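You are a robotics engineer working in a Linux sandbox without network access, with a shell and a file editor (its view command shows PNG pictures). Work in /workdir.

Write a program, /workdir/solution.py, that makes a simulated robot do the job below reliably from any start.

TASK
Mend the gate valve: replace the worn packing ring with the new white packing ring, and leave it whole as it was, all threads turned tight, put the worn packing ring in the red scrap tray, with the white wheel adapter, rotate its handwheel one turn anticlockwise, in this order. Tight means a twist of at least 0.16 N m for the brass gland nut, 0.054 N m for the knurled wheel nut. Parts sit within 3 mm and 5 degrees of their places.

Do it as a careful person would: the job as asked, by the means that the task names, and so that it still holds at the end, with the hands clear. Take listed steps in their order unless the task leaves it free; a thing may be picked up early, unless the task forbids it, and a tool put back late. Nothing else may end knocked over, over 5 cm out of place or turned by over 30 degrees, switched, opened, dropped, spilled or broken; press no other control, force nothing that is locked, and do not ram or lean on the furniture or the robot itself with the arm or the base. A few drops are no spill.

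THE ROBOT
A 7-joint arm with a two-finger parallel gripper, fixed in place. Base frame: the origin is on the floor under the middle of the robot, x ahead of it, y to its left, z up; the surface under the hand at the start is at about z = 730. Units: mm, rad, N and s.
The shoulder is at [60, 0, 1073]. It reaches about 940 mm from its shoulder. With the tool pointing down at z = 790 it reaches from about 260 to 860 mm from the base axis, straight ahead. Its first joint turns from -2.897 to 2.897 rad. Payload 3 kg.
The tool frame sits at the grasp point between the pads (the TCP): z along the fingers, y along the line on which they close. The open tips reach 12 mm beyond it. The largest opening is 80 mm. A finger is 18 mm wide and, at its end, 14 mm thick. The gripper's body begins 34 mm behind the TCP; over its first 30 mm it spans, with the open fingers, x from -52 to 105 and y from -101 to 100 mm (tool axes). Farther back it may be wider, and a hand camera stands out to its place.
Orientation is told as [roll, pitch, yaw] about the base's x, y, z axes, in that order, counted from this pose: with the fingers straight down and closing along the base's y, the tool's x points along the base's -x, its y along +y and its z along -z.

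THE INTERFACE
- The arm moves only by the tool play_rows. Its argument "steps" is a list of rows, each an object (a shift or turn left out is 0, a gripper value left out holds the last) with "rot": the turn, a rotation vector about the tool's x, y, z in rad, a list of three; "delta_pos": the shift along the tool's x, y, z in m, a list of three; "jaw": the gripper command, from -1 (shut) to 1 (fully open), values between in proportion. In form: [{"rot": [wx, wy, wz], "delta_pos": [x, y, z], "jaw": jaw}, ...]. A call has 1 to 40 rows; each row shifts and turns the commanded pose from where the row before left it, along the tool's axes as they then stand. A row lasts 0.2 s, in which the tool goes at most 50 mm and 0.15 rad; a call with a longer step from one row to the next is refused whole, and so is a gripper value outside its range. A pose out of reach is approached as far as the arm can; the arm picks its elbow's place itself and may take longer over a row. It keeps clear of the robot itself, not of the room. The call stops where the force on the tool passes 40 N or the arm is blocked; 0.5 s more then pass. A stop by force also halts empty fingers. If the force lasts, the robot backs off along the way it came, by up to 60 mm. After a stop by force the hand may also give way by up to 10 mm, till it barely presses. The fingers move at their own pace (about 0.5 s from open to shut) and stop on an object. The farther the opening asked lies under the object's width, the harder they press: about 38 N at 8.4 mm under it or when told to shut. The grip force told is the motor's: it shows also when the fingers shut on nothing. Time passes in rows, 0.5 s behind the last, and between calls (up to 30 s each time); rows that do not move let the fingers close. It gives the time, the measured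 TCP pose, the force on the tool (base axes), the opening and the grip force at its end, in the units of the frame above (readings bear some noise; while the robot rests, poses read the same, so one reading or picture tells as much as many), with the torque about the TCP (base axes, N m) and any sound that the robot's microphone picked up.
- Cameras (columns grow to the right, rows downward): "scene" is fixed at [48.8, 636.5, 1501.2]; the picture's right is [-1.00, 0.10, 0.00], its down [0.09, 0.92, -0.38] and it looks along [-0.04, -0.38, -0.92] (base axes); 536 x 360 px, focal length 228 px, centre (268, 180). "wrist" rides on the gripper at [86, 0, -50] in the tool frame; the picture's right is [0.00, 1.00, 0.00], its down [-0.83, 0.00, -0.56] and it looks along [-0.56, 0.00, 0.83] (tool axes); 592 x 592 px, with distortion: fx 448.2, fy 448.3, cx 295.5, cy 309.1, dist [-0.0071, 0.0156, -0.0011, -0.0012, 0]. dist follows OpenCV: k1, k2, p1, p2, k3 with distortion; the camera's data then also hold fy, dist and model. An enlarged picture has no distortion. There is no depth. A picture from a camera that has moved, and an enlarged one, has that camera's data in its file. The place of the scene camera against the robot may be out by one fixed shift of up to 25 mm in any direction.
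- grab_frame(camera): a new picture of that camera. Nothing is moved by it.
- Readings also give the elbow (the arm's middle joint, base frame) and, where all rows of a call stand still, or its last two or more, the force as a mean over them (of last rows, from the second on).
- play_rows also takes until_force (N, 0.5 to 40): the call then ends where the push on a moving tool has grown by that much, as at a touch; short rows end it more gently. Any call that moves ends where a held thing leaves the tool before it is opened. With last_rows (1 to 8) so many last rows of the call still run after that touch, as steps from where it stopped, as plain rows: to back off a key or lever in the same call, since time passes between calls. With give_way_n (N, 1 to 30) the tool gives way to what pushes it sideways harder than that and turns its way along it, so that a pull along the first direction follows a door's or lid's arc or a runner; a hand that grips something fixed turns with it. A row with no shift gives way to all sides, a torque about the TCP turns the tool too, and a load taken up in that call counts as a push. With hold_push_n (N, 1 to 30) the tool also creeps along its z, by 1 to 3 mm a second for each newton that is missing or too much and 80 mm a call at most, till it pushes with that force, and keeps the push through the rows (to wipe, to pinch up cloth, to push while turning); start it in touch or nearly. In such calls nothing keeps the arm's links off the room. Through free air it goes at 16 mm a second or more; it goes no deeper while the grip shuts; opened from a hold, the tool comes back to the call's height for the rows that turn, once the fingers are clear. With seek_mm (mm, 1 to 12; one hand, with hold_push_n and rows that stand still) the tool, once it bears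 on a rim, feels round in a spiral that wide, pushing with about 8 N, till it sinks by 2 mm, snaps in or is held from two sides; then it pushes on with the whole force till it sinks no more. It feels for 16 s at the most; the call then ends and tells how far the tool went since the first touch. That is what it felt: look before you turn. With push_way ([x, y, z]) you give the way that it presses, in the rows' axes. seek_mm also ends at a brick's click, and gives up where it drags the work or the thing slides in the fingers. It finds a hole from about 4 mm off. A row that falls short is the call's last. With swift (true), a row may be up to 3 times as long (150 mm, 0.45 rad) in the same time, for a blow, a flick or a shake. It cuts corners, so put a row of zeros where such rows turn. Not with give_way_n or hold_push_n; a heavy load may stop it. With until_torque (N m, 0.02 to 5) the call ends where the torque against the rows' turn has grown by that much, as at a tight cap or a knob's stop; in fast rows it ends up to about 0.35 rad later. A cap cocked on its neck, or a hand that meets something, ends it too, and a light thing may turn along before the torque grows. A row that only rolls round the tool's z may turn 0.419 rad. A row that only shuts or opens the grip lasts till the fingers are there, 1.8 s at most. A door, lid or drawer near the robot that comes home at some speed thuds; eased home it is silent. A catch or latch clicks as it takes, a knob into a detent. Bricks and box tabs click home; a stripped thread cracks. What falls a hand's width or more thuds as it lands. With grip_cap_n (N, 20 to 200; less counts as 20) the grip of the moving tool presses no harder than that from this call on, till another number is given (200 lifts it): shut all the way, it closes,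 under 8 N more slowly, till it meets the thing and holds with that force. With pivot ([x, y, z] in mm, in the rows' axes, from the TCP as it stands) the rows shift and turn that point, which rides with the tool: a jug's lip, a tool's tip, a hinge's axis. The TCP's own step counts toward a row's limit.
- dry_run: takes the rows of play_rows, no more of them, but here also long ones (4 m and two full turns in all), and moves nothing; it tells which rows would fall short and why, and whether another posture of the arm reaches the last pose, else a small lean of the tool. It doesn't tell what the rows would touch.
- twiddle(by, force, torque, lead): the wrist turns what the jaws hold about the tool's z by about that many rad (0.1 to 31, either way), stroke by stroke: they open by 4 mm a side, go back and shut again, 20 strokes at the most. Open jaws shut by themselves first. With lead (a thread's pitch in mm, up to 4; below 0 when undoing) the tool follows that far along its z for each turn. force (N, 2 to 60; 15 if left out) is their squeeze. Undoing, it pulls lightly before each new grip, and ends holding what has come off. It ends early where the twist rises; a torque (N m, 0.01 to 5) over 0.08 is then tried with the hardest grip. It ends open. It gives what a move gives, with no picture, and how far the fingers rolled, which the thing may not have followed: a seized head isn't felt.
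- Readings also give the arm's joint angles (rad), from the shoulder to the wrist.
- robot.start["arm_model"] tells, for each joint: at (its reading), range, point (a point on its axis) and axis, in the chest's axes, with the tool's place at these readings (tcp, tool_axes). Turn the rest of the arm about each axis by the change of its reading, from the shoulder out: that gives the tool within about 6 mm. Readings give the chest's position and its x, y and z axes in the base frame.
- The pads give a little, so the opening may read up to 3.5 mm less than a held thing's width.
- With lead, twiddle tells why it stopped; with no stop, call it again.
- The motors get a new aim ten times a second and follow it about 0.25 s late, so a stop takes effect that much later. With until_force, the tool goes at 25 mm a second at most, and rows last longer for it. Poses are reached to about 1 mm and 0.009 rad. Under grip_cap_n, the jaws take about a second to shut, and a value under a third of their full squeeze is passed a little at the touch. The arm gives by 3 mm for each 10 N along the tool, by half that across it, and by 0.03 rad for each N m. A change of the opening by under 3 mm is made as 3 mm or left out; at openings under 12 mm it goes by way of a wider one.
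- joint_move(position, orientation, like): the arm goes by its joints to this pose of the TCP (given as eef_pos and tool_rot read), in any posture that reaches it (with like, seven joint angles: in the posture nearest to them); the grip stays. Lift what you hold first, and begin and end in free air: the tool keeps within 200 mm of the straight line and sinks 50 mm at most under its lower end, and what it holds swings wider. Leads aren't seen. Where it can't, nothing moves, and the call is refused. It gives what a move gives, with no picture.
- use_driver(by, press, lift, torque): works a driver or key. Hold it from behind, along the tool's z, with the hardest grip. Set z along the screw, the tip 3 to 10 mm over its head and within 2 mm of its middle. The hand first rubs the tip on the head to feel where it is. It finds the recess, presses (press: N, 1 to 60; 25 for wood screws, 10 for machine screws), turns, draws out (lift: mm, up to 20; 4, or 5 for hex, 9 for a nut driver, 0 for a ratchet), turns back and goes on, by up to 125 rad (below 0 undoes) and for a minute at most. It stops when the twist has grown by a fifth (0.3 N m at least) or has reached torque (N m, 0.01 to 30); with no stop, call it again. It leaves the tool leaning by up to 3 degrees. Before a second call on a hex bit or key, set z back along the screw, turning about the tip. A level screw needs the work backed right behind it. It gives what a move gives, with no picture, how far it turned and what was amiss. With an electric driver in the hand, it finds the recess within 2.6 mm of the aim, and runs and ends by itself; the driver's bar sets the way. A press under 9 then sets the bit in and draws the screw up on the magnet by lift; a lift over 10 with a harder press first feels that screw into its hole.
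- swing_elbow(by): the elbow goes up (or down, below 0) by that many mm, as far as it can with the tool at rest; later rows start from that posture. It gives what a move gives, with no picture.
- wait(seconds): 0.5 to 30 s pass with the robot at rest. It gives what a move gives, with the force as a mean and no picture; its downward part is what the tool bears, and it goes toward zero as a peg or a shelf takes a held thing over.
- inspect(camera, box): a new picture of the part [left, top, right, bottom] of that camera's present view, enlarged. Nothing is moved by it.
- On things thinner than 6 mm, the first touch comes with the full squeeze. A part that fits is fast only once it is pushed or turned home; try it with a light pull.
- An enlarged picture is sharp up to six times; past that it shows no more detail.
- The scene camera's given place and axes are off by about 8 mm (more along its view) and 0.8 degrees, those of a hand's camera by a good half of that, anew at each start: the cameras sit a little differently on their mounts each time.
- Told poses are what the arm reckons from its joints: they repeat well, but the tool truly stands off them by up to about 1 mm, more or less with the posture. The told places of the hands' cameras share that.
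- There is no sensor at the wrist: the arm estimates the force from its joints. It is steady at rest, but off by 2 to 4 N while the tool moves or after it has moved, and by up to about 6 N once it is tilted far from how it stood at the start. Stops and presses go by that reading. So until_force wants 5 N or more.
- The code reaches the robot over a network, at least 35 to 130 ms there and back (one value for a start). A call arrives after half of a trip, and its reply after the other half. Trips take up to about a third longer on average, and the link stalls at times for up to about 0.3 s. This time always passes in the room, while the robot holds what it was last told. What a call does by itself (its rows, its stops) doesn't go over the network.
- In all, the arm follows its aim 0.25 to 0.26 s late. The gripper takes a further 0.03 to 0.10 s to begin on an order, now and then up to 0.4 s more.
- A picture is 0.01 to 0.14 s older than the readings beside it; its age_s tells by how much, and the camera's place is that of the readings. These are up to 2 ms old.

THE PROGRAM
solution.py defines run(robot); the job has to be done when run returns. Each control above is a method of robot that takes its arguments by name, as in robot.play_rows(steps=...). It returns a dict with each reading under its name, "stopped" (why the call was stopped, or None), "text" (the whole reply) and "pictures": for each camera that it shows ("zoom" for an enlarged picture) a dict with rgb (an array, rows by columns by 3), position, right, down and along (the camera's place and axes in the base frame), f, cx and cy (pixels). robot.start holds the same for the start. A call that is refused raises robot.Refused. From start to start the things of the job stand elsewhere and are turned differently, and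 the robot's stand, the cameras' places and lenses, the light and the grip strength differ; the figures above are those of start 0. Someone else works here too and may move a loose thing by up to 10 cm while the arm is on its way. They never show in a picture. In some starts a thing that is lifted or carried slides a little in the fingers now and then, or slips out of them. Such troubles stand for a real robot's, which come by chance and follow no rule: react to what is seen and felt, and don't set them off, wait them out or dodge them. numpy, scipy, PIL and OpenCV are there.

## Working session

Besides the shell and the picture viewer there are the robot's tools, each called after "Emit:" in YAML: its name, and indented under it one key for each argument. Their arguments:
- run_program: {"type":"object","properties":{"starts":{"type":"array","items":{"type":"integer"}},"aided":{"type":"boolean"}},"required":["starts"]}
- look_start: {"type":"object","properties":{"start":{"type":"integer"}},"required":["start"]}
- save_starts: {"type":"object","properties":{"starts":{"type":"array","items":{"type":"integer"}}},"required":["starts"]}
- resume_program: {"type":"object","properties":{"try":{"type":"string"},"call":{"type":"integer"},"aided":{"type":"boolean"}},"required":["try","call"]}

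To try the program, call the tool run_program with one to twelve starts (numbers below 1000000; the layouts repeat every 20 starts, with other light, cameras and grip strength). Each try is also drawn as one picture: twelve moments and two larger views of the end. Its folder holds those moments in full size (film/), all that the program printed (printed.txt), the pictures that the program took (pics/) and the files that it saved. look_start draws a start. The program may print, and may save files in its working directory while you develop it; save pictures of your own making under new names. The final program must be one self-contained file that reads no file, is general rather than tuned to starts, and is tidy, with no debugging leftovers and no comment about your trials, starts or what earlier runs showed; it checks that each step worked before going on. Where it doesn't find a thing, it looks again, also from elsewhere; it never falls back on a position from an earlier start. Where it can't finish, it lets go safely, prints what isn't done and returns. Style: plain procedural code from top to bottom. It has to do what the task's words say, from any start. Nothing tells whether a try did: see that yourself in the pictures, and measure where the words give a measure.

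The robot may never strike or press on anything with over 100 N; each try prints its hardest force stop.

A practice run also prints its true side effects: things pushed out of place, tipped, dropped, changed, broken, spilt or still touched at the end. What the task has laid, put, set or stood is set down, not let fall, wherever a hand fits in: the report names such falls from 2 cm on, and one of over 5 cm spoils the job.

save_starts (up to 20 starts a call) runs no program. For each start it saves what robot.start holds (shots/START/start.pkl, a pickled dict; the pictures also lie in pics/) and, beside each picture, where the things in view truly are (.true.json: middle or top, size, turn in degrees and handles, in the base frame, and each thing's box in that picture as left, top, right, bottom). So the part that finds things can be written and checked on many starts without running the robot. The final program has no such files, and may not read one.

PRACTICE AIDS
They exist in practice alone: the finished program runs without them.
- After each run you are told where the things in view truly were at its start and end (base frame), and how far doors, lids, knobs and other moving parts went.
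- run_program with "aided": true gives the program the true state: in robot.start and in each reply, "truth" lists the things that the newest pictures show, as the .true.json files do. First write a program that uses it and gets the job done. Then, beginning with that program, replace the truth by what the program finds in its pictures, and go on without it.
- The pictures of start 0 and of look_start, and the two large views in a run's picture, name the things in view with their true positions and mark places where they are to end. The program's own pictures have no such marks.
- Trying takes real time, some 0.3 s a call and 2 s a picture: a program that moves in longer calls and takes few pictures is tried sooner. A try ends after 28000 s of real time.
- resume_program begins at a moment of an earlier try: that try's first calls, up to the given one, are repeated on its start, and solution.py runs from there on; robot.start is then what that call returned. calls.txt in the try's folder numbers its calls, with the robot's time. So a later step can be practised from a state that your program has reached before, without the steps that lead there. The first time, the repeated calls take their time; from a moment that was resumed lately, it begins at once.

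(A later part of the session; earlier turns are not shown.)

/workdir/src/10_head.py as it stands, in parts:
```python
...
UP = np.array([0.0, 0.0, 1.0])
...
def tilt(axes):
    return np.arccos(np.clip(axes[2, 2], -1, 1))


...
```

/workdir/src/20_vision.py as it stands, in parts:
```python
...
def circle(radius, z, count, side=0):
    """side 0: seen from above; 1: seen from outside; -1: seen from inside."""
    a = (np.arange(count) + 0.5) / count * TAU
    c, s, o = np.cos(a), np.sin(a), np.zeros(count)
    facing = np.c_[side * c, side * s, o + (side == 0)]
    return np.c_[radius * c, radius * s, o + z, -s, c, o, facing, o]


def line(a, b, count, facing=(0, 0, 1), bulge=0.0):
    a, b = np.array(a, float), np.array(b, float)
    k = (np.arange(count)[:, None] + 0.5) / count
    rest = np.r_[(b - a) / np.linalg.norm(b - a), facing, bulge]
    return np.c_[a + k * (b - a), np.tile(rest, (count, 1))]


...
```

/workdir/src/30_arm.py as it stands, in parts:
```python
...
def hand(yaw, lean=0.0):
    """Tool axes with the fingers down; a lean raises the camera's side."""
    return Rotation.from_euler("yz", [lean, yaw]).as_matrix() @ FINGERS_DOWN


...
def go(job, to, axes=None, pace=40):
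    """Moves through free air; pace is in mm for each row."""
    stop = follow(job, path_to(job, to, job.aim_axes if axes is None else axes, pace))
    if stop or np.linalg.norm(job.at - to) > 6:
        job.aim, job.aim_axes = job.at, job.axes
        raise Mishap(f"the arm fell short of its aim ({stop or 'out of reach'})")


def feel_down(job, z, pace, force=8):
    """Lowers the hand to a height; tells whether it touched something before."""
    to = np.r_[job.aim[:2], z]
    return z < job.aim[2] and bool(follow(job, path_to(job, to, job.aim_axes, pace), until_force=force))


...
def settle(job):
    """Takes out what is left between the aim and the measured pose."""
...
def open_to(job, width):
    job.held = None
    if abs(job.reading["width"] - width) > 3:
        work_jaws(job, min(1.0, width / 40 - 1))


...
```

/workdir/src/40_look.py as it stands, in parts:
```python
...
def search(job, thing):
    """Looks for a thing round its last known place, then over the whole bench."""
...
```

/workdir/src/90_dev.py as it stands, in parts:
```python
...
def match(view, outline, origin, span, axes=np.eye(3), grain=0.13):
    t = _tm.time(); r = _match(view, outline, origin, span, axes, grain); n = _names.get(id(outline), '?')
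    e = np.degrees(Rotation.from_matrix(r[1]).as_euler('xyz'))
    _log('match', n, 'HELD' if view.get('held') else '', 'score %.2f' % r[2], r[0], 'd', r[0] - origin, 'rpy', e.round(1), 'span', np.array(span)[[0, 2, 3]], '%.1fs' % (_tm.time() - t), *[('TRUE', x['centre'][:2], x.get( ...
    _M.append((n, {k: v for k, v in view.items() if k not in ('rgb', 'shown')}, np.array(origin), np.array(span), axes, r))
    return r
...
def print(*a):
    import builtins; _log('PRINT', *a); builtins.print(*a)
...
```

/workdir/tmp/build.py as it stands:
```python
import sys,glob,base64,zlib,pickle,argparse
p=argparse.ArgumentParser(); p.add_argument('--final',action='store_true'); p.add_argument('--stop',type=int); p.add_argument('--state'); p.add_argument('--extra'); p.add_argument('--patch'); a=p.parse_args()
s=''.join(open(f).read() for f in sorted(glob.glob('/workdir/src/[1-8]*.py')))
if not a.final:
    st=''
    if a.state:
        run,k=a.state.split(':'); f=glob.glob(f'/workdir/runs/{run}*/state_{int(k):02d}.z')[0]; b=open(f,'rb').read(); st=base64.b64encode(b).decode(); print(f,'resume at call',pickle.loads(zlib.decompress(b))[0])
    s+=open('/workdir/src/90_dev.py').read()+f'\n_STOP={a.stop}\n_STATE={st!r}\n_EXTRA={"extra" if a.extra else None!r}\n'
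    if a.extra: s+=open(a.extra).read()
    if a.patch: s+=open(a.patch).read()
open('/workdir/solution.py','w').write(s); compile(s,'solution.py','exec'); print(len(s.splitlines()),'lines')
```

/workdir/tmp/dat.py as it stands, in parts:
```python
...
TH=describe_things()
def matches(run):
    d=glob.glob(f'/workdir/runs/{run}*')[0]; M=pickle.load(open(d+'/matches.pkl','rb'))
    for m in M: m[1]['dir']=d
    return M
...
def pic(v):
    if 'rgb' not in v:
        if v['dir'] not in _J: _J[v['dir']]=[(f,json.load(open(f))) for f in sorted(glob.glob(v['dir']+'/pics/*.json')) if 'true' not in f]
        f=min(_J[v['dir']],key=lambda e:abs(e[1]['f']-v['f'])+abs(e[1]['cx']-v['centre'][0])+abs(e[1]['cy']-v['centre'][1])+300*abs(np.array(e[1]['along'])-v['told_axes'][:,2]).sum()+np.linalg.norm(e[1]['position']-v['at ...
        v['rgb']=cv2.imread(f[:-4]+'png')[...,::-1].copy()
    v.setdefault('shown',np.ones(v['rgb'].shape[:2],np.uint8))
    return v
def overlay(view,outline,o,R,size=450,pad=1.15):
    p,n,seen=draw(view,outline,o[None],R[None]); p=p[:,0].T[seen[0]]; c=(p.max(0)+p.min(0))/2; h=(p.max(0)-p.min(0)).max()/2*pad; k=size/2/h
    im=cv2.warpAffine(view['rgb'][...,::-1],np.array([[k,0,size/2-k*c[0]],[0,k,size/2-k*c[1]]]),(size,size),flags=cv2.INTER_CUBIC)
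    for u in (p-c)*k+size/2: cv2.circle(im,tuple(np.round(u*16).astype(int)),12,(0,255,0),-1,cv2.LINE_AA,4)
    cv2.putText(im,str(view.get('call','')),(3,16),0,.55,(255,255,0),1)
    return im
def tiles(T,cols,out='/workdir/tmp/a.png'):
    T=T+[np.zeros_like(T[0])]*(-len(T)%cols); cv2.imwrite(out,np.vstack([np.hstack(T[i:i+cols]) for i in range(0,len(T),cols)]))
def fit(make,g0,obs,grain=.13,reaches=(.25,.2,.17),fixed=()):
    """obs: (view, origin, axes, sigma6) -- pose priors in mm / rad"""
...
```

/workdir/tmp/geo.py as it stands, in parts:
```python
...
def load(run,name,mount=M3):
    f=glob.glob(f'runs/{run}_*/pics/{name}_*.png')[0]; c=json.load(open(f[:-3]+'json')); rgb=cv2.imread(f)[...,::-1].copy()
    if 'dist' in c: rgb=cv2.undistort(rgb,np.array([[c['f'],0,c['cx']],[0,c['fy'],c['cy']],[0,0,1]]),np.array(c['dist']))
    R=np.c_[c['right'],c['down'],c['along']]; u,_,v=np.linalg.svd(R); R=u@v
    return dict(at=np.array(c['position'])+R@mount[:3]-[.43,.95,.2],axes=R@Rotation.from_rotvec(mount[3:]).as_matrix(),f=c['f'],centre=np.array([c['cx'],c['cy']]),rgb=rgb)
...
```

Emit:
run_program:
  starts: [0,1,2,6,7,9,12,13]
  aided: true

```text
start 0: the program ran to its end; ended at 367 s after 284 calls; force stops 0; side effects: packing worn was dropped, not set down; picture: runs/030_start0/film.png
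truly, at the start (base frame, mm): brass gland nut middle [364.0, 407.0, 824.0], turned -45.0 degrees; red practice handwheel middle [364.0, 407.0, 855.0], turned -45.0 degrees; knurled wheel nut middle [364.0, 407.0, 866.0], turned -45.0 degrees; red scrap tray top [324.0, 624.0, 734.0], turned 4.0 degrees; white wheel adapter middle [579.0, 438.0, 760.0], turned 123.0 degrees; brass valve stem middle [364.0, 407.0, 839.0], turned to -0.0 degrees (shut 0.0, open 1440.0); red scrap tray middle [324.0, 624.0, 743.0], turned 4.0 degrees
truly, at the end (base frame, mm): white packing ring middle [187.0, 612.0, 748.0], turned -45.0 degrees; brass gland ring middle [444.0, 467.0, 737.0], turned -31.0 degrees; brass gland nut middle [462.0, 671.0, 743.0], turned 40.0 degrees; red practice handwheel middle [459.0, 504.0, 735.0], turned -37.0 degrees; knurled wheel nut middle [359.0, 368.0, 758.0], turned 172.0 degrees; red scrap tray top [324.0, 624.0, 734.0], turned 4.0 degrees; white wheel adapter middle [195.0, 15.0, 76.0], turned 48.0 degrees; brass valve stem middle [364.0, 407.0, 839.0], turned to 0.0 degrees (shut 0.0, open 1440.0); leaflet middle [579.0, 699.0, 863.0], turned -52.0 degrees; red scrap tray middle [324.0, 624.0, 743.0], turned 4.0 degrees
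truly, parts that move: brass valve stem turns from 0 (shut) to 1440 (open) degrees: -0 at the start, -0 to -0 on the way, 0 at the end

start 1: the program ran to its end; ended at 402 s after 307 calls; force stops 1, the hardest at 40 N; side effects: packing worn was dropped, not set down; picture: runs/030_start1/film.png
truly, at the start (base frame, mm): white packing ring middle [465.0, 350.0, 748.0], turned -90.0 degrees; brass gland nut middle [445.0, 80.0, 824.0], turned -90.0 degrees; red practice handwheel middle [445.0, 80.0, 855.0], turned -90.0 degrees; knurled wheel nut middle [445.0, 80.0, 866.0], turned -90.0 degrees; red scrap tray top [576.0, 210.0, 734.0], turned 145.0 degrees; white wheel adapter middle [545.0, 11.0, 760.0], turned 108.0 degrees; brass valve stem middle [445.0, 80.0, 839.0], turned to -0.0 degrees (shut 0.0, open 1440.0); red scrap tray middle [576.0, 210.0, 743.0], turned 145.0 degrees
truly, at the end (base frame, mm): white packing ring middle [465.0, 350.0, 748.0], turned -90.0 degrees; brass gland nut middle [655.0, 159.0, 742.0], turned 111.0 degrees; red practice handwheel middle [368.0, 44.0, 756.0], turned -124.0 degrees; worn packing ring middle [364.0, -45.0, 737.0], turned -97.0 degrees; red scrap tray top [576.0, 210.0, 734.0], turned 145.0 degrees; white wheel adapter middle [436.0, 75.0, 865.0], turned 112.0 degrees; red scrap tray middle [576.0, 210.0, 743.0], turned 145.0 degrees; leaflet middle [787.0, 172.0, 863.0], turned -98.0 degrees
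truly, parts that move: brass valve stem turns from 0 (shut) to 1440 (open) degrees: -0 at the start, -0 to -0 on the way, 0 at the end

start 2: the program ran to its end; ended at 343 s after 281 calls; force stops 0; side effects: practice wheel on the floor; picture: runs/030_start2/film.png
truly, at the start (base frame, mm): white packing ring middle [187.0, 753.0, 748.0], turned -45.0 degrees; brass gland nut middle [364.0, 548.0, 824.0], turned -45.0 degrees; red practice handwheel middle [364.0, 548.0, 855.0], turned -45.0 degrees; knurled wheel nut middle [364.0, 548.0, 866.0], turned -45.0 degrees; red scrap tray top [155.0, 586.0, 734.0], turned 147.0 degrees; white wheel adapter middle [597.0, 516.0, 760.0], turned 27.0 degrees; brass valve stem middle [364.0, 548.0, 839.0], turned to -0.0 degrees (shut 0.0, open 1440.0)
truly, at the end (base frame, mm): white packing ring middle [187.0, 753.0, 748.0], turned -45.0 degrees; brass gland nut middle [364.0, 548.0, 828.0], turned 118.0 degrees; knurled wheel nut middle [305.0, 443.0, 739.0], turned 173.0 degrees; red scrap tray top [155.0, 586.0, 734.0], turned 147.0 degrees; white wheel adapter middle [472.0, 646.0, 752.0], turned -112.0 degrees; brass valve stem middle [364.0, 548.0, 839.0], turned to 0.2 degrees (shut 0.0, open 1440.0); leaflet middle [554.0, 843.0, 863.0], turned -56.0 degrees; red scrap tray middle [155.0, 586.0, 743.0], turned 147.0 degrees
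truly, parts that move: brass valve stem turns from 0 (shut) to 1440 (open) degrees: -0 at the start, -0 to 0.2 on the way, 0.2 at the end

start 6: the program ran to its end; ended at 247 s after 190 calls; force stops 0; side effects: none; picture: runs/030_start6/film.png
truly, at the start (base frame, mm): brass gland nut middle [293.0, 548.0, 824.0], turned -45.0 degrees; red practice handwheel middle [293.0, 548.0, 855.0], turned -45.0 degrees; knurled wheel nut middle [293.0, 548.0, 866.0], turned -45.0 degrees; red scrap tray top [359.0, 687.0, 734.0], turned -78.0 degrees; white wheel adapter middle [456.0, 588.0, 760.0], turned 121.0 degrees; red scrap tray middle [359.0, 687.0, 743.0], turned -78.0 degrees
truly, at the end (base frame, mm): white packing ring middle [117.0, 753.0, 748.0], turned -45.0 degrees; brass gland nut middle [293.0, 548.0, 824.0], turned -45.0 degrees; red practice handwheel middle [294.0, 548.0, 857.0], turned -44.0 degrees; knurled wheel nut middle [303.0, 620.0, 737.0], turned -56.0 degrees; red scrap tray top [359.0, 687.0, 734.0], turned -78.0 degrees; white wheel adapter middle [433.0, 729.0, 760.0], turned -162.0 degrees; brass valve stem middle [293.0, 548.0, 839.0], turned to 0.7 degrees (shut 0.0, open 1440.0); red scrap tray middle [359.0, 687.0, 743.0], turned -78.0 degrees; leaflet middle [596.0, 777.0, 863.0], turned -46.0 degrees
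truly, parts that move: brass valve stem turns from 0 (shut) to 1440 (open) degrees: -0 at the start, -0 to 0.7 on the way, 0.7 at the end

start 7: the program ran to its end; ended at 387 s after 306 calls; force stops 0; side effects: wing adapter on the floor; packing worn was dropped, not set down; picture: runs/030_start7/film.png
truly, at the start (base frame, mm): brass gland nut middle [364.0, 477.0, 824.0], turned -45.0 degrees; red practice handwheel middle [364.0, 477.0, 855.0], turned -45.0 degrees; red scrap tray top [410.0, 658.0, 734.0], turned -81.0 degrees; white wheel adapter middle [578.0, 357.0, 760.0], turned 130.0 degrees
truly, at the end (base frame, mm): white packing ring middle [187.0, 682.0, 748.0], turned -45.0 degrees; brass gland ring middle [405.0, 477.0, 756.0], turned -83.0 degrees; red practice handwheel middle [429.0, 532.0, 743.0], turned -43.0 degrees; knurled wheel nut middle [407.0, 516.0, 737.0], turned 149.0 degrees; worn packing ring middle [166.0, 473.0, 737.0], turned -77.0 degrees; red scrap tray top [410.0, 658.0, 734.0], turned -81.0 degrees; white wheel adapter middle [585.0, -350.0, 30.0], turned -162.0 degrees; brass valve stem middle [364.0, 477.0, 839.0], turned to 0.5 degrees (shut 0.0, open 1440.0); red scrap tray middle [410.0, 658.0, 743.0], turned -81.0 degrees; leaflet middle [599.0, 750.0, 863.0], turned -47.0 degrees
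truly, parts that move: brass valve stem turns from 0 (shut) to 1440 (open) degrees: -0 at the start, -0 to 0.5 on the way, 0.5 at the end

start 9: the program ran to its end; ended at 237 s after 180 calls; force stops 0; side effects: wing adapter on the floor; picture: runs/030_start9/film.png
truly, at the start (base frame, mm): white packing ring middle [187.0, 541.0, 748.0], turned -45.0 degrees; brass gland nut middle [364.0, 336.0, 824.0], turned -45.0 degrees; red practice handwheel middle [364.0, 336.0, 855.0], turned -45.0 degrees; knurled wheel nut middle [364.0, 336.0, 866.0], turned -45.0 degrees; red scrap tray top [341.0, 548.0, 734.0], turned 3.0 degrees; white wheel adapter middle [607.0, 139.0, 760.0], turned 6.0 degrees; red scrap tray middle [341.0, 548.0, 743.0], turned 3.0 degrees
truly, at the end (base frame, mm): white packing ring middle [187.0, 541.0, 748.0], turned -45.0 degrees; brass gland nut middle [364.0, 336.0, 824.0], turned -45.0 degrees; red practice handwheel middle [364.0, 336.0, 857.0], turned -44.0 degrees; knurled wheel nut middle [355.0, 328.0, 868.0], turned -45.0 degrees; red scrap tray top [341.0, 548.0, 734.0], turned 3.0 degrees; white wheel adapter middle [-466.0, -156.0, 30.0], turned -11.0 degrees; brass valve stem middle [364.0, 336.0, 839.0], turned to 0.0 degrees (shut 0.0, open 1440.0); red scrap tray middle [341.0, 548.0, 743.0], turned 3.0 degrees; leaflet middle [671.0, 532.0, 863.0], turned -53.0 degrees
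truly, parts that move: brass valve stem turns from 0 (shut) to 1440 (open) degrees: -0 at the start, -0 to 0.1 on the way, 0 at the end; blue kit box inner wall turns from 90 (shut) to 0 (open) degrees: 0 at the start, 0 to 0 on the way, 0 at the end; blue kit box wall top turns from 90 (shut) to 0 (open) degrees: 0 at the start, 0 to 0 on the way, 0 at the end; blue kit box front wall turns from 90 (shut) to 0 (open) degrees: -0 at the start, -0 to -0 on the way, -0 at the end; blue kit box right front ear turns from 90 (shut) to 0 (open) degrees: 0 at the start, 0 to 0 on the way, 0 at the end; blue kit box left front ear turns from 90 (shut) to 0 (open) degrees: 0 at the start, 0 to 0 on the way, 0 at the end

start 12: the program ran to its end; ended at 372 s after 298 calls; force stops 0; side effects: packing worn was dropped, not set down; picture: runs/030_start12/film.png
truly, at the start (base frame, mm): white packing ring middle [116.0, 753.0, 748.0], turned -45.0 degrees; brass gland nut middle [293.0, 548.0, 824.0], turned -45.0 degrees; red practice handwheel middle [293.0, 548.0, 855.0], turned -45.0 degrees; knurled wheel nut middle [293.0, 548.0, 866.0], turned -45.0 degrees; red scrap tray top [356.0, 655.0, 734.0], turned 52.0 degrees; white wheel adapter middle [474.0, 516.0, 760.0], turned 101.0 degrees
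truly, at the end (base frame, mm): white packing ring middle [116.0, 753.0, 748.0], turned -45.0 degrees; brass gland ring middle [140.0, 595.0, 737.0], turned -57.0 degrees; brass gland nut middle [355.0, 652.0, 746.0], turned -178.0 degrees; red practice handwheel middle [-156.0, 113.0, 51.0], turned 15.0 degrees; knurled wheel nut middle [390.0, 575.0, 739.0], turned -10.0 degrees; worn packing ring middle [357.0, 625.0, 738.0], turned -114.0 degrees; red scrap tray top [356.0, 655.0, 734.0], turned 52.0 degrees; white wheel adapter middle [352.0, 591.0, 779.0], turned 110.0 degrees; brass valve stem middle [293.0, 548.0, 839.0], turned to 0.6 degrees (shut 0.0, open 1440.0); red scrap tray middle [356.0, 655.0, 743.0], turned 52.0 degrees; leaflet middle [478.0, 840.0, 863.0], turned -54.0 degrees
truly, parts that move: brass valve stem turns from 0 (shut) to 1440 (open) degrees: -0 at the start, -0 to 0.6 on the way, 0.6 at the end

start 13: the program ran to its end; ended at 361 s after 288 calls; force stops 0; side effects: packing worn was dropped, not set down; picture: runs/030_start13/film.png
truly, at the start (base frame, mm): white packing ring middle [258.0, 612.0, 748.0], turned -45.0 degrees; brass gland nut middle [435.0, 407.0, 824.0], turned -45.0 degrees; red practice handwheel middle [435.0, 407.0, 855.0], turned -45.0 degrees; knurled wheel nut middle [435.0, 407.0, 866.0], turned -45.0 degrees; red scrap tray top [461.0, 558.0, 734.0], turned 88.0 degrees; white wheel adapter middle [638.0, 347.0, 760.0], turned -142.0 degrees
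truly, at the end (base frame, mm): white packing ring middle [258.0, 612.0, 748.0], turned -45.0 degrees; brass gland ring middle [480.0, 436.0, 737.0], turned -30.0 degrees; brass gland nut middle [485.0, 481.0, 742.0], turned -85.0 degrees; red practice handwheel middle [546.0, 452.0, 735.0], turned 98.0 degrees; knurled wheel nut middle [473.0, 455.0, 739.0], turned -22.0 degrees; worn packing ring middle [435.0, 407.0, 822.0], turned -12.0 degrees; red scrap tray top [461.0, 558.0, 734.0], turned 88.0 degrees; white wheel adapter middle [587.0, 533.0, 752.0], turned 50.0 degrees; brass valve stem middle [435.0, 407.0, 839.0], turned to 0.7 degrees (shut 0.0, open 1440.0); red scrap tray middle [461.0, 558.0, 743.0], turned 88.0 degrees; leaflet middle [653.0, 656.0, 863.0], turned -43.0 degrees
truly, parts that move: brass valve stem turns from 0 (shut) to 1440 (open) degrees: -0 at the start, -0 to 0.7 on the way, 0.7 at the end
```

```bash
cd /workdir && cat > tmp/falls.py <<'E'
import re,glob,ast,sys,numpy as np,pickle
K={'wheel nut':'knurled','handwheel':'handw','gland nut':'gland nut','gland ring':'gland ring','worn packing ring':'worn','wheel adapter':'white wheel'}
rows=[]
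for d in sorted(glob.glob(f'runs/{sys.argv[1]}_start*')):
    L=open(d+'/log.txt').read().splitlines(); V,valve,pa,bench=pickle.load(open(d+'/views.pkl','rb'))
    T={}
    for tag,v in V:
        if tag=='ALL':
            for x in v['truth']:
                if 'centre' in x: T[x['name']]=x
    for l in L:
        m=re.search(r'FALL (.*) d (\S+) side (\S+)',l)
        if m:
            t=[x for n,x in T.items() if K[m[1]] in n]
            if t:
                x=t[0]; q=(np.array(x['centre'])-valve)@pa
                rows.append((m[1],int(m[2]),f"{d[-7:]} side {m[3]:>2} along {q[0]:5.0f} across {q[1]:5.0f} z {x['foot_top_z']} tilt {x.get('tilt')}"))
            else: rows.append((m[1],int(m[2]),d[-7:]+f' side {m[3]:>2} unseen'))
        if 'ERR' in l: print(d,l)
for r in sorted(rows): print(*r)
E
python3 tmp/falls.py 030
```

```text
runs/030_start12 [261] ERR worn packing ring the arm fell short of its aim (out of reach)
runs/030_start2 [239] ERR gland ring the hand met something on its way to the gland ring
runs/030_start6 [152] ERR gland nut 
runs/030_start9 [139] ERR handwheel the handwheel is not seen in the fingers
gland nut -1 _start7 side  1 along   -73 across  -509 z [40.0, 76.0] tilt 90
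gland nut -1 start12 side -1 along   -28 across   118 z [728.0, 764.0] tilt 90
gland nut 3 _start2 side -1 along     1 across     0 z [815.0, 841.0] tilt 0
gland nut 7 _start1 side -1 along   -82 across   209 z [724.0, 760.0] tilt 90
gland nut 23 _start0 side  1 along  -121 across   254 z [730.0, 756.0] tilt 180
gland nut 34 start13 side  1 along   -18 across    88 z [724.0, 760.0] tilt 90
gland ring -25 start13 side -1 along    11 across    53 z [727.0, 747.0] tilt 90
gland ring -19 _start1 side -1 along     1 across   189 z [730.0, 737.0] tilt 0
gland ring -1 start12 side  1 along  -142 across   -73 z [727.0, 747.0] tilt 90
gland ring 3 _start0 side -1 along    12 across    99 z [727.0, 747.0] tilt 90
gland ring 17 _start7 side -1 along    29 across    28 z [746.0, 766.0] tilt 90
handwheel -25 _start0 side -1 along    -4 across   136 z [730.0, 740.0] tilt 0
handwheel -9 start12 side  1 along   -17 across  -625 z [46.0, 56.0] tilt 180
handwheel 15 start13 side -1 along    45 across   112 z [730.0, 740.0] tilt 0
handwheel 18 _start6 side  1 along     0 across     0 z [851.0, 862.0] tilt 0
handwheel 21 _start7 side  1 along     8 across    84 z [730.0, 756.0] tilt 162
handwheel 27 _start2 side -1 along   -38 across  -130 z [0.0, 11.0] tilt 180
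handwheel 30 _start1 side -1 along    37 across   -76 z [718.0, 794.0] tilt 90
wheel adapter -56 _start6 side -1 along   -30 across   226 z [705.0, 815.0] tilt 110
wheel adapter -54 start13 side -1 along    15 across   198 z [706.0, 799.0] tilt 124
wheel adapter -48 start12 side -1 along    12 across    72 z [731.0, 826.0] tilt 27
wheel adapter -27 _start7 side  1 along   741 across  -430 z [0.0, 60.0] tilt 0
wheel adapter -8 _start2 side -1 along     7 across   146 z [706.0, 799.0] tilt 124
wheel adapter 24 _start1 side -1 along     5 across    -9 z [812.0, 918.0] tilt 50
wheel adapter 48 _start9 side -1 along  -244 across  -934 z [0.0, 60.0] tilt 180
wheel adapter 59 _start0 side -1 along   163 across  -395 z [46.0, 106.0] tilt 0
wheel nut -32 _start0 side  1 along    24 across   -31 z [745.0, 770.0] tilt 90
wheel nut -31 start12 side -1 along    50 across    87 z [726.0, 751.0] tilt 90
wheel nut -14 start13 side -1 along    -8 across    61 z [726.0, 751.0] tilt 90
wheel nut -1 _start1 side -1 along   278 across  -499 z [46.0, 63.0] tilt 90
wheel nut 0 _start7 side -1 along     3 across    57 z [730.0, 744.0] tilt 180
wheel nut 24 _start6 side  1 along   -44 across    57 z [730.0, 744.0] tilt 180
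wheel nut 27 _start9 side -1 along    -1 across   -12 z [859.0, 878.0] tilt 24
wheel nut 31 _start2 side -1 along    34 across  -115 z [726.0, 751.0] tilt 90
worn packing ring -18 _start1 side  1 along   126 across   -79 z [727.0, 747.0] tilt 90
worn packing ring -17 _start7 side  1 along  -137 across  -143 z [727.0, 747.0] tilt 90
worn packing ring -2 _start0 side  1 unseen
worn packing ring 4 start13 side  1 along     0 across     1 z [818.0, 826.0] tilt 0
```

```bash
cd /workdir && cat tmp/dat.py | head -70; cat tmp/mont.py
```

```text
import sys,glob,pickle,json,time
exec(''.join(open(f).read() for f in sorted(glob.glob('/workdir/src/[1-8]*.py'))))
np.set_printoptions(precision=2,suppress=True,linewidth=200)
TH=describe_things()
def matches(run):
    d=glob.glob(f'/workdir/runs/{run}*')[0]; M=pickle.load(open(d+'/matches.pkl','rb'))
    for m in M: m[1]['dir']=d
    return M
_J={}
def pic(v):
    if 'rgb' not in v:
        if v['dir'] not in _J: _J[v['dir']]=[(f,json.load(open(f))) for f in sorted(glob.glob(v['dir']+'/pics/*.json')) if 'true' not in f]
        f=min(_J[v['dir']],key=lambda e:abs(e[1]['f']-v['f'])+abs(e[1]['cx']-v['centre'][0])+abs(e[1]['cy']-v['centre'][1])+300*abs(np.array(e[1]['along'])-v['told_axes'][:,2]).sum()+np.linalg.norm(e[1]['position']-v['at'])*.2+.002*abs(int(e[0].split('/')[-1].split('_')[0])-1.05*v['call']))[0]
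        v['rgb']=cv2.imread(f[:-4]+'png')[...,::-1].copy()
    v.setdefault('shown',np.ones(v['rgb'].shape[:2],np.uint8))
    return v
def overlay(view,outline,o,R,size=450,pad=1.15):
    p,n,seen=draw(view,outline,o[None],R[None]); p=p[:,0].T[seen[0]]; c=(p.max(0)+p.min(0))/2; h=(p.max(0)-p.min(0)).max()/2*pad; k=size/2/h
    im=cv2.warpAffine(view['rgb'][...,::-1],np.array([[k,0,size/2-k*c[0]],[0,k,size/2-k*c[1]]]),(size,size),flags=cv2.INTER_CUBIC)
    for u in (p-c)*k+size/2: cv2.circle(im,tuple(np.round(u*16).astype(int)),12,(0,255,0),-1,cv2.LINE_AA,4)
    cv2.putText(im,str(view.get('call','')),(3,16),0,.55,(255,255,0),1)
    return im
def tiles(T,cols,out='/workdir/tmp/a.png'):
    T=T+[np.zeros_like(T[0])]*(-len(T)%cols); cv2.imwrite(out,np.vstack([np.hstack(T[i:i+cols]) for i in range(0,len(T),cols)]))
def fit(make,g0,obs,grain=.13,reaches=(.25,.2,.17),fixed=()):
    """obs: (view, origin, axes, sigma6) -- pose priors in mm / rad"""
    g=np.array(g0,float); P=[match(v,make(g),o,[2,2,2,*(np.array(sg[3:])>0)*.08],R,grain)[:2] for v,o,R,sg in obs]
    for reach in reaches:
        E=[edge_points(o[0],make(g),*p,max(1.5,reach*o[0]['f']/np.linalg.norm(o[0]['at']-p[0]))) for o,p in zip(obs,P)]
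        def poses(x): return [placed(*p,x[6*i:6*i+6]*np.r_[1,1,1,(np.array(o[3][3:])>0)*.1]) for i,(p,o) in enumerate(zip(P,obs))]
        w=np.ones(len(g))*.3; w[list(fixed)]=1000
        def res(x): 
            m=make(g+x[:len(g)]); ps=poses(x[len(g):]); return np.concatenate([misses(o[0],m[e[1]],*p,e[0]) for o,p,e in zip(obs,ps,E)]+[(p[0]-o[1])/o[3][:3]*2 for o,p in zip(obs,ps)]+[x[:len(g)]*w,x[len(g):]*.05])
        x=least_squares(res,np.zeros(len(g)+6*len(obs)),loss='soft_l1',f_scale=.8).x; P=poses(x[len(g):]); g=g+x[:len(g)]
    print('shape',np.round(g,3).tolist())
    for o in obs:
        r=match(o[0],make(g),o[1],[2,2,3,*(np.array(o[3][3:])>0)*.08],o[2],grain); print('   ',o[0]['call'],r[0]-o[1],'%.2f'%r[2])
    return g
def stem(v,at):
    g=circle(4.2,0,24)[:,:3]; hide(v,np.vstack([at+g,np.r_[at[:2],871]+.7*g])); return v
import sys,cv2,numpy as np,os
# usage: mont.py out cols size files...
out,cols,size=sys.argv[1],int(sys.argv[2]),int(sys.argv[3]); ims=[]
for f in sys.argv[4:]:
    a=cv2.imread(f); s=size/max(a.shape[:2]); a=cv2.resize(a,None,fx=s,fy=s,interpolation=cv2.INTER_AREA if s<1 else cv2.INTER_CUBIC)
    b=np.zeros((size,size,3),np.uint8); b[:a.shape[0],:a.shape[1]]=a[:size,:size]
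    p=f.split('/'); cv2.putText(b,(p[1] if len(p)>2 else '')+' '+os.path.basename(f)[:-4],(4,14),0,0.45,(0,255,0),1); ims.append(b)
while len(ims)%cols: ims.append(np.zeros_like(ims[0]))
cv2.imwrite(out,np.vstack([np.hstack(ims[i:i+cols]) for i in range(0,len(ims),cols)]))
```

```bash
cd /workdir && cat > tmp/t.py <<'E'
exec(open('tmp/dat.py').read())
T=[]
for run,calls in (('029_start29',(637,683,689)),('029_start21',(639,685,691)),('029_start20',(613,)),('029_start26',(639,))):
    for n,v,o,s,a,r in matches(run):
        if v['call'] in calls and n=='adapter': T.append(overlay(pic(v),TH['adapter'].outline,r[0],r[1],380,1.3))
tiles(T,4)
E
python3 tmp/t.py
```

```text
(no output)
```

View /workdir/tmp/a.png

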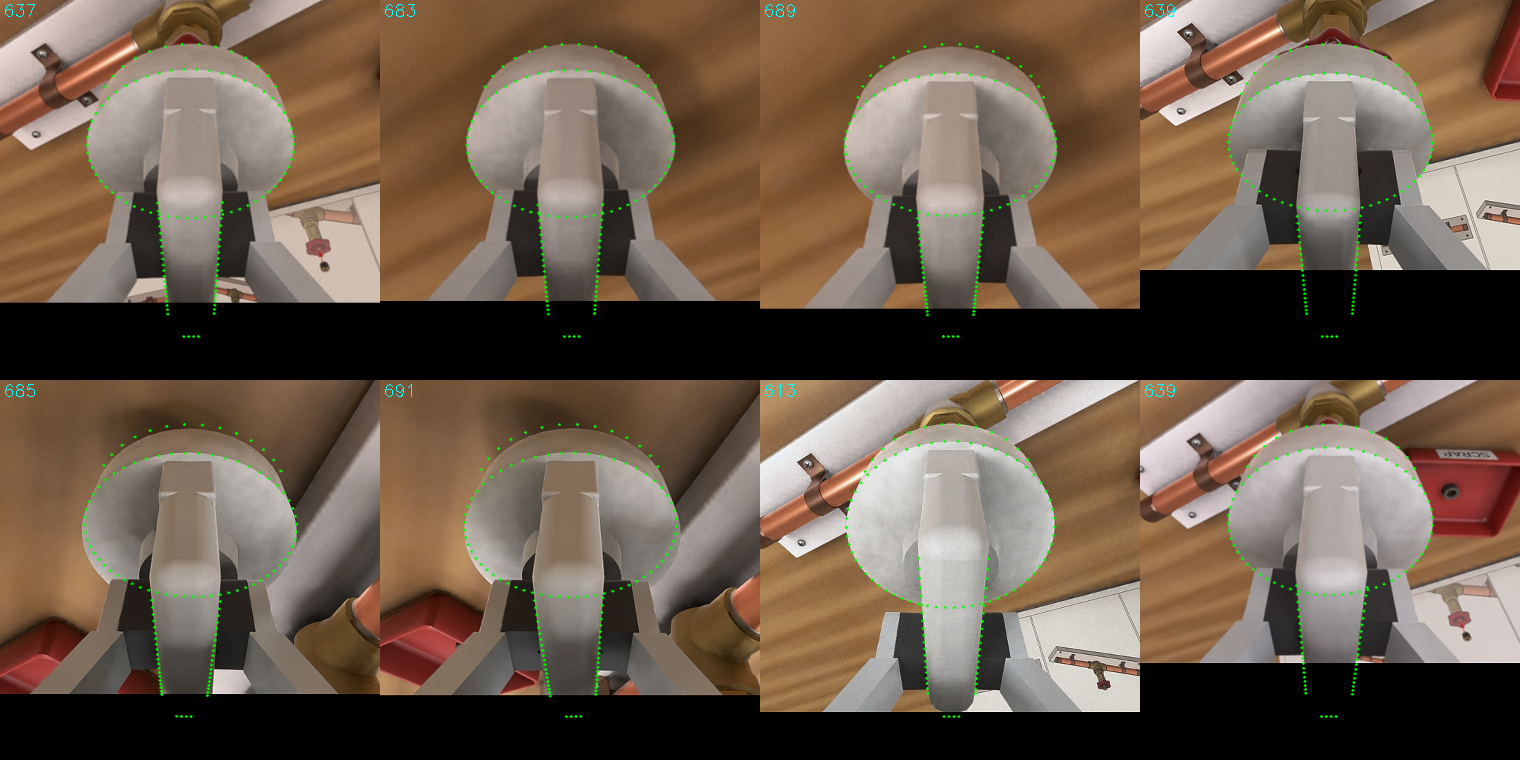

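```bash
cd /workdir && cat > tmp/t.py <<'E'
exec(open('tmp/dat.py').read())
T=[]
for s in (13,12,7,0):
    V,valve,pa,bench=pickle.load(open(f'runs/030_start{s}/views.pkl','rb'))
    T.append([v for t,v in V if t=='ALL'][0]['rgb'][...,::-1])
tiles(T,2)
E
python3 tmp/t.py; tail -1 runs/030_start13/calls.txt;  tail -1 runs/030_start12/calls.txt; tail -1 runs/030_start0/calls.txt
```

```text
288 361.4 s grab_frame
298 372.4 s grab_frame
284 367.4 s grab_frame
```

View /workdir/tmp/a.png

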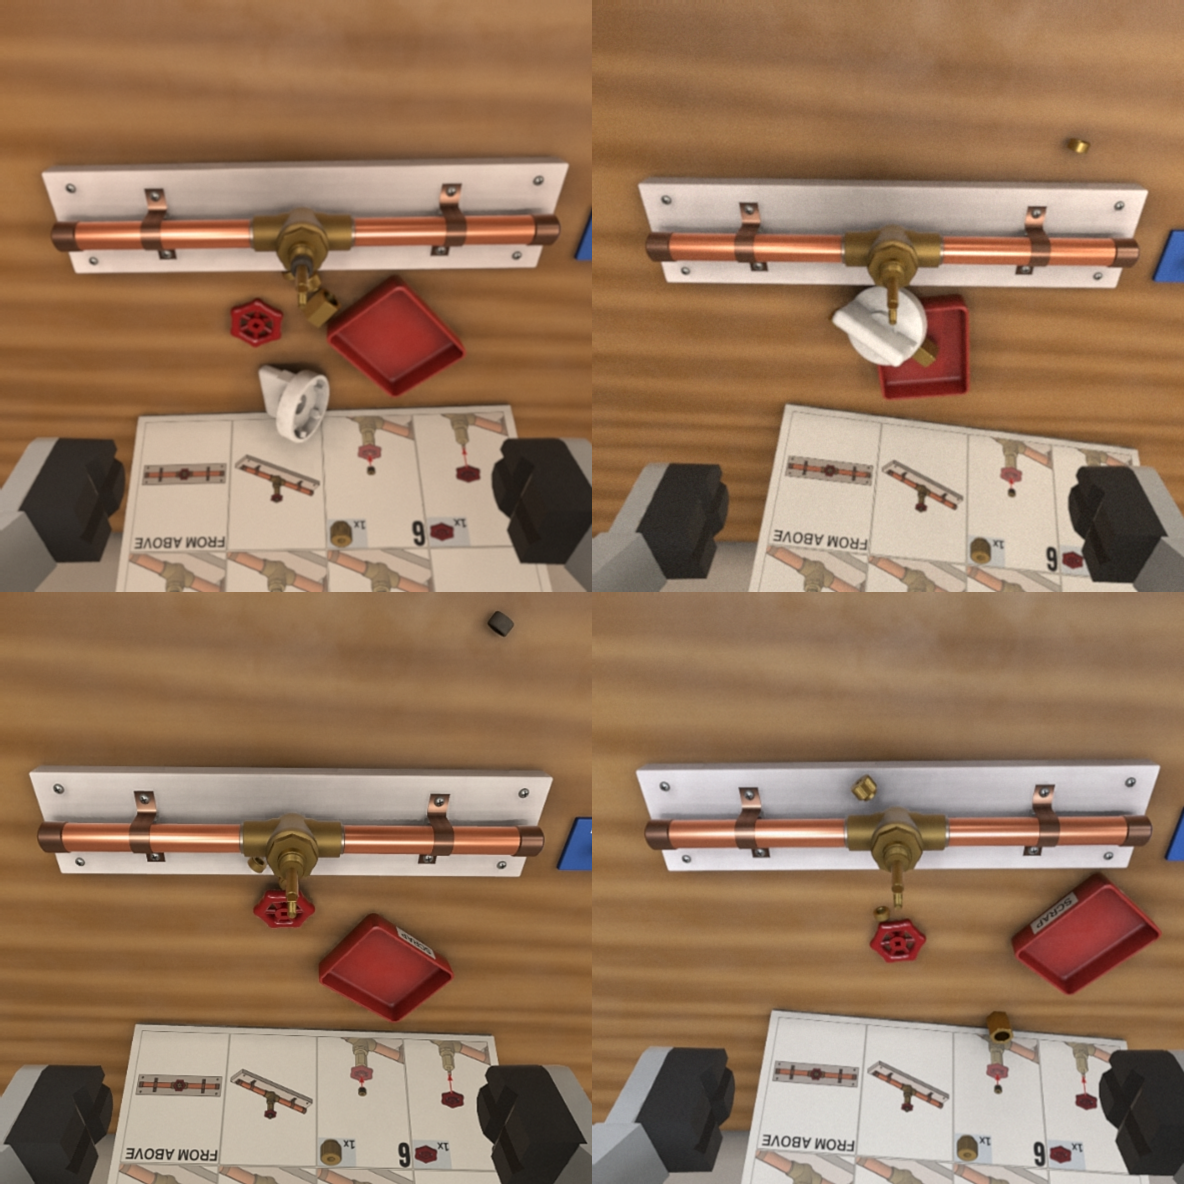

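```bash
cd /workdir && cat > tmp/e4.py <<'E'

def extra(job):
    P = np.array([247., 431, 730]); yaw = np.radians(135)
    go(job, P + UP * 300); go(job, P + UP * 200, hand(yaw))
    open_to(job, 50)
    for lean in (0, -0.2, -0.3, -0.4, -0.5, -0.7, -1.0, 0.5, 0.7, 0.9, 1.1, 1.25, 1.4, 1.5, 1.57, 1.7):
        s, c = np.sin(abs(lean)), np.cos(lean)
        safe = max(16, (108 if lean < 0 else 54) * s - 34 * c, (lean > 1.2) * (75 * s - 207 * c)) + 14
        try:
            go(job, P + UP * 140, hand(yaw, lean)); go(job, P + UP * safe, pace=15); settle(job)
            t = feel_down(job, 735, pace=1.5, force=6)
            print('lean', lean, 'safe %.0f' % safe, 'touch', t, 'z %.1f' % (job.at[2] - 730), job.reading['contact_force'], job.reading['ft_torque'], np.round(job.reading['joint angles'], 1))
            if lean in (1.4, -0.4): job.robot.grab_frame(camera='scene')
            go(job, P + UP * 140, pace=15)
        except Mishap as e: print(lean, e, np.round(job.reading['joint angles'], 1))
    print(job.robot.start['arm_model']['range'])
E
python3 tmp/build.py --extra tmp/e4.py
```

```text
1363 lines
```

Emit:
run_program:
  starts: [2]

```text
start 2: the program ran to its end; ended at 190 s after 128 calls; force stops 1, the hardest at 40 N; side effects: none; picture: runs/031_start2/film.png
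truly, at the start (base frame, mm): white packing ring middle [187.0, 753.0, 748.0], turned -45.0 degrees; brass gland nut middle [364.0, 548.0, 824.0], turned -45.0 degrees; red practice handwheel middle [364.0, 548.0, 855.0], turned -45.0 degrees; knurled wheel nut middle [364.0, 548.0, 866.0], turned -45.0 degrees; red scrap tray top [155.0, 586.0, 734.0], turned 147.0 degrees; white wheel adapter middle [597.0, 516.0, 760.0], turned 27.0 degrees; brass valve stem middle [364.0, 548.0, 839.0], turned to -0.0 degrees (shut 0.0, open 1440.0)
truly, at the end (base frame, mm): white packing ring middle [187.0, 753.0, 748.0], turned -45.0 degrees; red practice handwheel middle [364.0, 548.0, 855.0], turned -45.0 degrees; knurled wheel nut middle [364.0, 548.0, 866.0], turned -45.0 degrees; white wheel adapter middle [597.0, 516.0, 760.0], turned 27.0 degrees; red scrap tray middle [155.0, 587.0, 743.0], turned 147.0 degrees
truly, parts that move: brass valve stem turns from 0 (shut) to 1440 (open) degrees: -0 at the start, -0 to -0 on the way, -0 at the end
lean 0 safe 30 touch True z 12.7 [0.2, -0.4, 0.5] [0.17, 0.06, -0.1] [ 1.1  0.5  0.   2.4 -0.1  0.2 -1.1]
lean -0.2 safe 30 touch True z 14.3 [0.4, 2.3, 1.1] [-0.44, 0.01, 0.12] [ 0.9  0.5  0.2  2.4  0.5  0.1 -1.7]
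lean -0.3 safe 30 touch True z 14.9 [-0.3, 0.2, 0.7] [-0.2, -0.13, 0.18] [ 0.9  0.5  0.3  2.4  0.8  0.2 -2. ]
lean -0.4 safe 30 touch True z 15.4 [-0.4, 1.5, 2.3] [-0.18, -0.08, 0.26] [ 0.8  0.5  0.3  2.4  1.1  0.2 -2.3]
lean -0.5 safe 36 touch True z 15.7 [-0.4, 0.7, 1.9] [-0.35, -0.02, 0.13] [ 0.8  0.5  0.3  2.4  1.2  0.3 -2.5]
lean -0.7 safe 58 touch True z 23.7 [0.5, 0.8, 1.7] [-0.24, 0.11, 0.14] [ 0.7  0.5  0.3  2.4  1.4  0.5 -2.7]
lean -1.0 safe 87 touch True z 54.2 [0.8, 0.1, 1.4] [-0.31, -0.16, 0.14] [ 0.6  0.5  0.2  2.4  1.4  0.9 -2.8]
lean 0.5 safe 30 touch True z 15.5 [-0.1, -0.2, 0.6] [0.05, -0.05, -0.14] [ 1.3  0.6 -0.   2.2 -0.7  0.7 -0.5]
lean 0.7 safe 30 touch True z 15.5 [-0.9, 0.4, 1.8] [0.08, 0.04, 0.33] [ 1.3  0.6  0.   2.1 -0.8  0.9 -0.4]
lean 0.9 safe 35 touch True z 14.8 [-0.7, -1.5, 0.2] [-0.03, -0.02, 0.1] [ 1.4  0.7  0.   2.  -0.8  1.2 -0.4]
lean 1.1 safe 47 touch True z 26.2 [-1.5, -2.3, 1.2] [0.17, 0.05, 0.35] [ 1.4  0.8  0.   1.9 -0.8  1.4 -0.3]
lean 1.25 safe 55 touch True z 35.5 [-1.4, -2.5, -0.5] [0.27, -0.16, 0.38] [ 1.5  0.8  0.   1.8 -0.8  1.6 -0.3]
lean 1.4 safe 61 touch True z 49.5 [-1.9, -2.0, -0.9] [0.15, 0.13, 0.27] [ 1.5  0.9  0.   1.8 -0.8  1.7 -0.3]
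lean 1.5 safe 74 touch True z 61.3 [-2.5, -2.6, 0.4] [0.11, 0.04, 0.51] [ 1.5  0.9  0.   1.7 -0.9  1.8 -0.3]
lean 1.57 safe 89 touch True z 69.9 [-1.4, -2.2, -0.4] [0.02, 0.18, 0.32] [ 1.5  1.   0.   1.7 -0.9  1.9 -0.4]
lean 1.7 safe 115 touch True z 96.5 [-1.8, -2.5, -1.4] [-0.13, -0.18, 0.26] [ 1.6  1.  -0.   1.7 -0.9  2.  -0.4]
[[-2.86234, 2.86234], [-1.72788, 1.72788], [-2.86234, 2.86234], [0.10472, 3.03687], [-2.86234, 2.86234], [-0.57596, 3.12414], [-3.64774, 2.07694]]
```

```bash
cd /workdir && cat > tmp/t.py <<'E'
exec(open('tmp/dat.py').read())
KEY=dict(nut='knurled', wheel='handwheel', gland='gland nut', collar='gland ring', worn='worn', new='white packing', adapter='adapter')
import collections; S=collections.defaultdict(list)
for d in sorted(glob.glob('runs/029_*')):
    for n,v,o,s,a,r in matches(d[5:]):
        if v['held'] and n in KEY:
            t=[x for x in v['truth'] if KEY[n] in x['name'] and 'centre' in x]
            dt=np.degrees(Rotation.from_matrix(a.T@r[1]).magnitude()); dd=np.linalg.norm(r[0]-o)
            S[n].append((r[2],dd,dt))
            if (dd>2.2 or dt>3) and 'start31' not in d: print(d[-7:],v['call'],n,'%.2f'%r[2],r[0]-o,'turn %.1f'%dt,'seen tilt %.1f'%np.degrees(tilt(r[1])),'true',t and t[0].get('tilt'))
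for n,x in S.items(): x=np.array(x); print(n,len(x),'score min/med',x[:,0].min().round(2),np.median(x[:,0]).round(2),'shift med/max',np.median(x[:,1]).round(2),x[:,1].max().round(2),'turn',np.median(x[:,2]).round(1),x[:,2].max().round(1))
E
python3 tmp/t.py
```

```text
start21 685 adapter 0.57 [-0.37  2.54 -2.01] turn 5.9 seen tilt 5.9 true 0
start24 284 collar 0.78 [-0.03  0.02 -3.94] turn 0.7 seen tilt 0.9 true 1
start24 491 wheel 0.81 [-0.14 -0.1  -2.61] turn 0.5 seen tilt 0.3 true 0
start25 157 wheel 0.73 [ 0.12 -0.57 -3.05] turn 0.2 seen tilt 0.2 true 0
start29 689 adapter 0.66 [ 1.87  0.12 -1.01] turn 3.5 seen tilt 4.5 true 0
start29 695 adapter 0.68 [-2.82 -0.21  1.58] turn 4.4 seen tilt 4.1 true 4
nut 35 score min/med 0.76 0.85 shift med/max 0.56 1.88 turn 0.3 1.9
wheel 50 score min/med 0.64 0.8 shift med/max 0.44 3.32 turn 0.5 3.3
gland 38 score min/med 0.78 0.86 shift med/max 0.45 1.43 turn 0.7 2.1
collar 38 score min/med 0.66 0.75 shift med/max 0.43 3.94 turn 0.1 2.4
worn 40 score min/med 0.6 0.71 shift med/max 0.47 1.84 turn 0.2 2.7
new 13 score min/med 0.63 0.7 shift med/max 0.29 1.12 turn 0.2 1.2
adapter 36 score min/med 0.49 0.65 shift med/max 1.09 3.26 turn 0.5 5.9
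```

```bash
cd /workdir && cat > tmp/t.py <<'E'
exec(open('tmp/dat.py').read())
def make(g):
    X,Y,Z,X2=g
    fin = [line([-28, 2.1 * s, -4.9], [28, 2.1 * s, -4.9], 20, (0, -s, 0.2), -4.9 * s) for s in (1, -1)]
    ends = [line([29.3 * s, -3, -4.9], [29.3 * s, 3, -4.9], 4, (-s, 0, 0.2), 4.9 * s) for s in (1, -1)]
    foot = [line([X * s, -6, Z], [X * s, 6, Z], 6, (s, 0, 0)) for s in (1, -1)]
    foot += [line([X2 * s, Y * t, -43], [X2 * s, Y * t, -31], 8, (s, 0, -0.3)) for s in (1, -1) for t in (1,-1)]
    return np.vstack([circle(36, -44, 60), circle(36, -60, 40, 1), *fin, *ends,*foot])
obs=[]
for run,calls in (('029_start29',(637,683,619)),('029_start21',(639,620)),('029_start20',(613,661)),('029_start26',(639,)),('029_start27',(660,707))):
    for n,v,o,s,a,r in matches(run):
        if v['call'] in calls and n=='adapter' and s[0]<8.5: obs.append((pic(v),r[0],r[1],np.array([2,2,2,0,0,1.])))
g=fit(make,[34.2,7,-44,34.2],obs,grain=.35,reaches=(.9,.6,.4))
T=[]
for v,o,R,_ in obs[:8]:
    r=match(v,make(g),o,[2,2,2,0,0,.05],R,.35); T.append(overlay(v,make(g),r[0],r[1],380,1.1))
tiles(T,4)
E
python3 tmp/t.py
```

```text
shape [33.844, 6.935, -43.005, 33.385]
    619 [ 0.01  0.   -0.02] 0.93
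    637 [-0.01  0.02  0.02] 0.63
    683 [-0.4   0.01  0.73] 0.68
    620 [ 0.01  0.   -0.01] 0.87
    639 [0.   0.02 0.04] 0.50
    613 [ 0.01  0.01 -0.03] 0.78
    661 [-0.02  0.02  0.03] 0.77
    639 [ 0.02  0.01 -0.04] 0.60
    660 [-0.15 -0.06  0.31] 0.65
    707 [-0.01  0.01  0.04] 0.67
```

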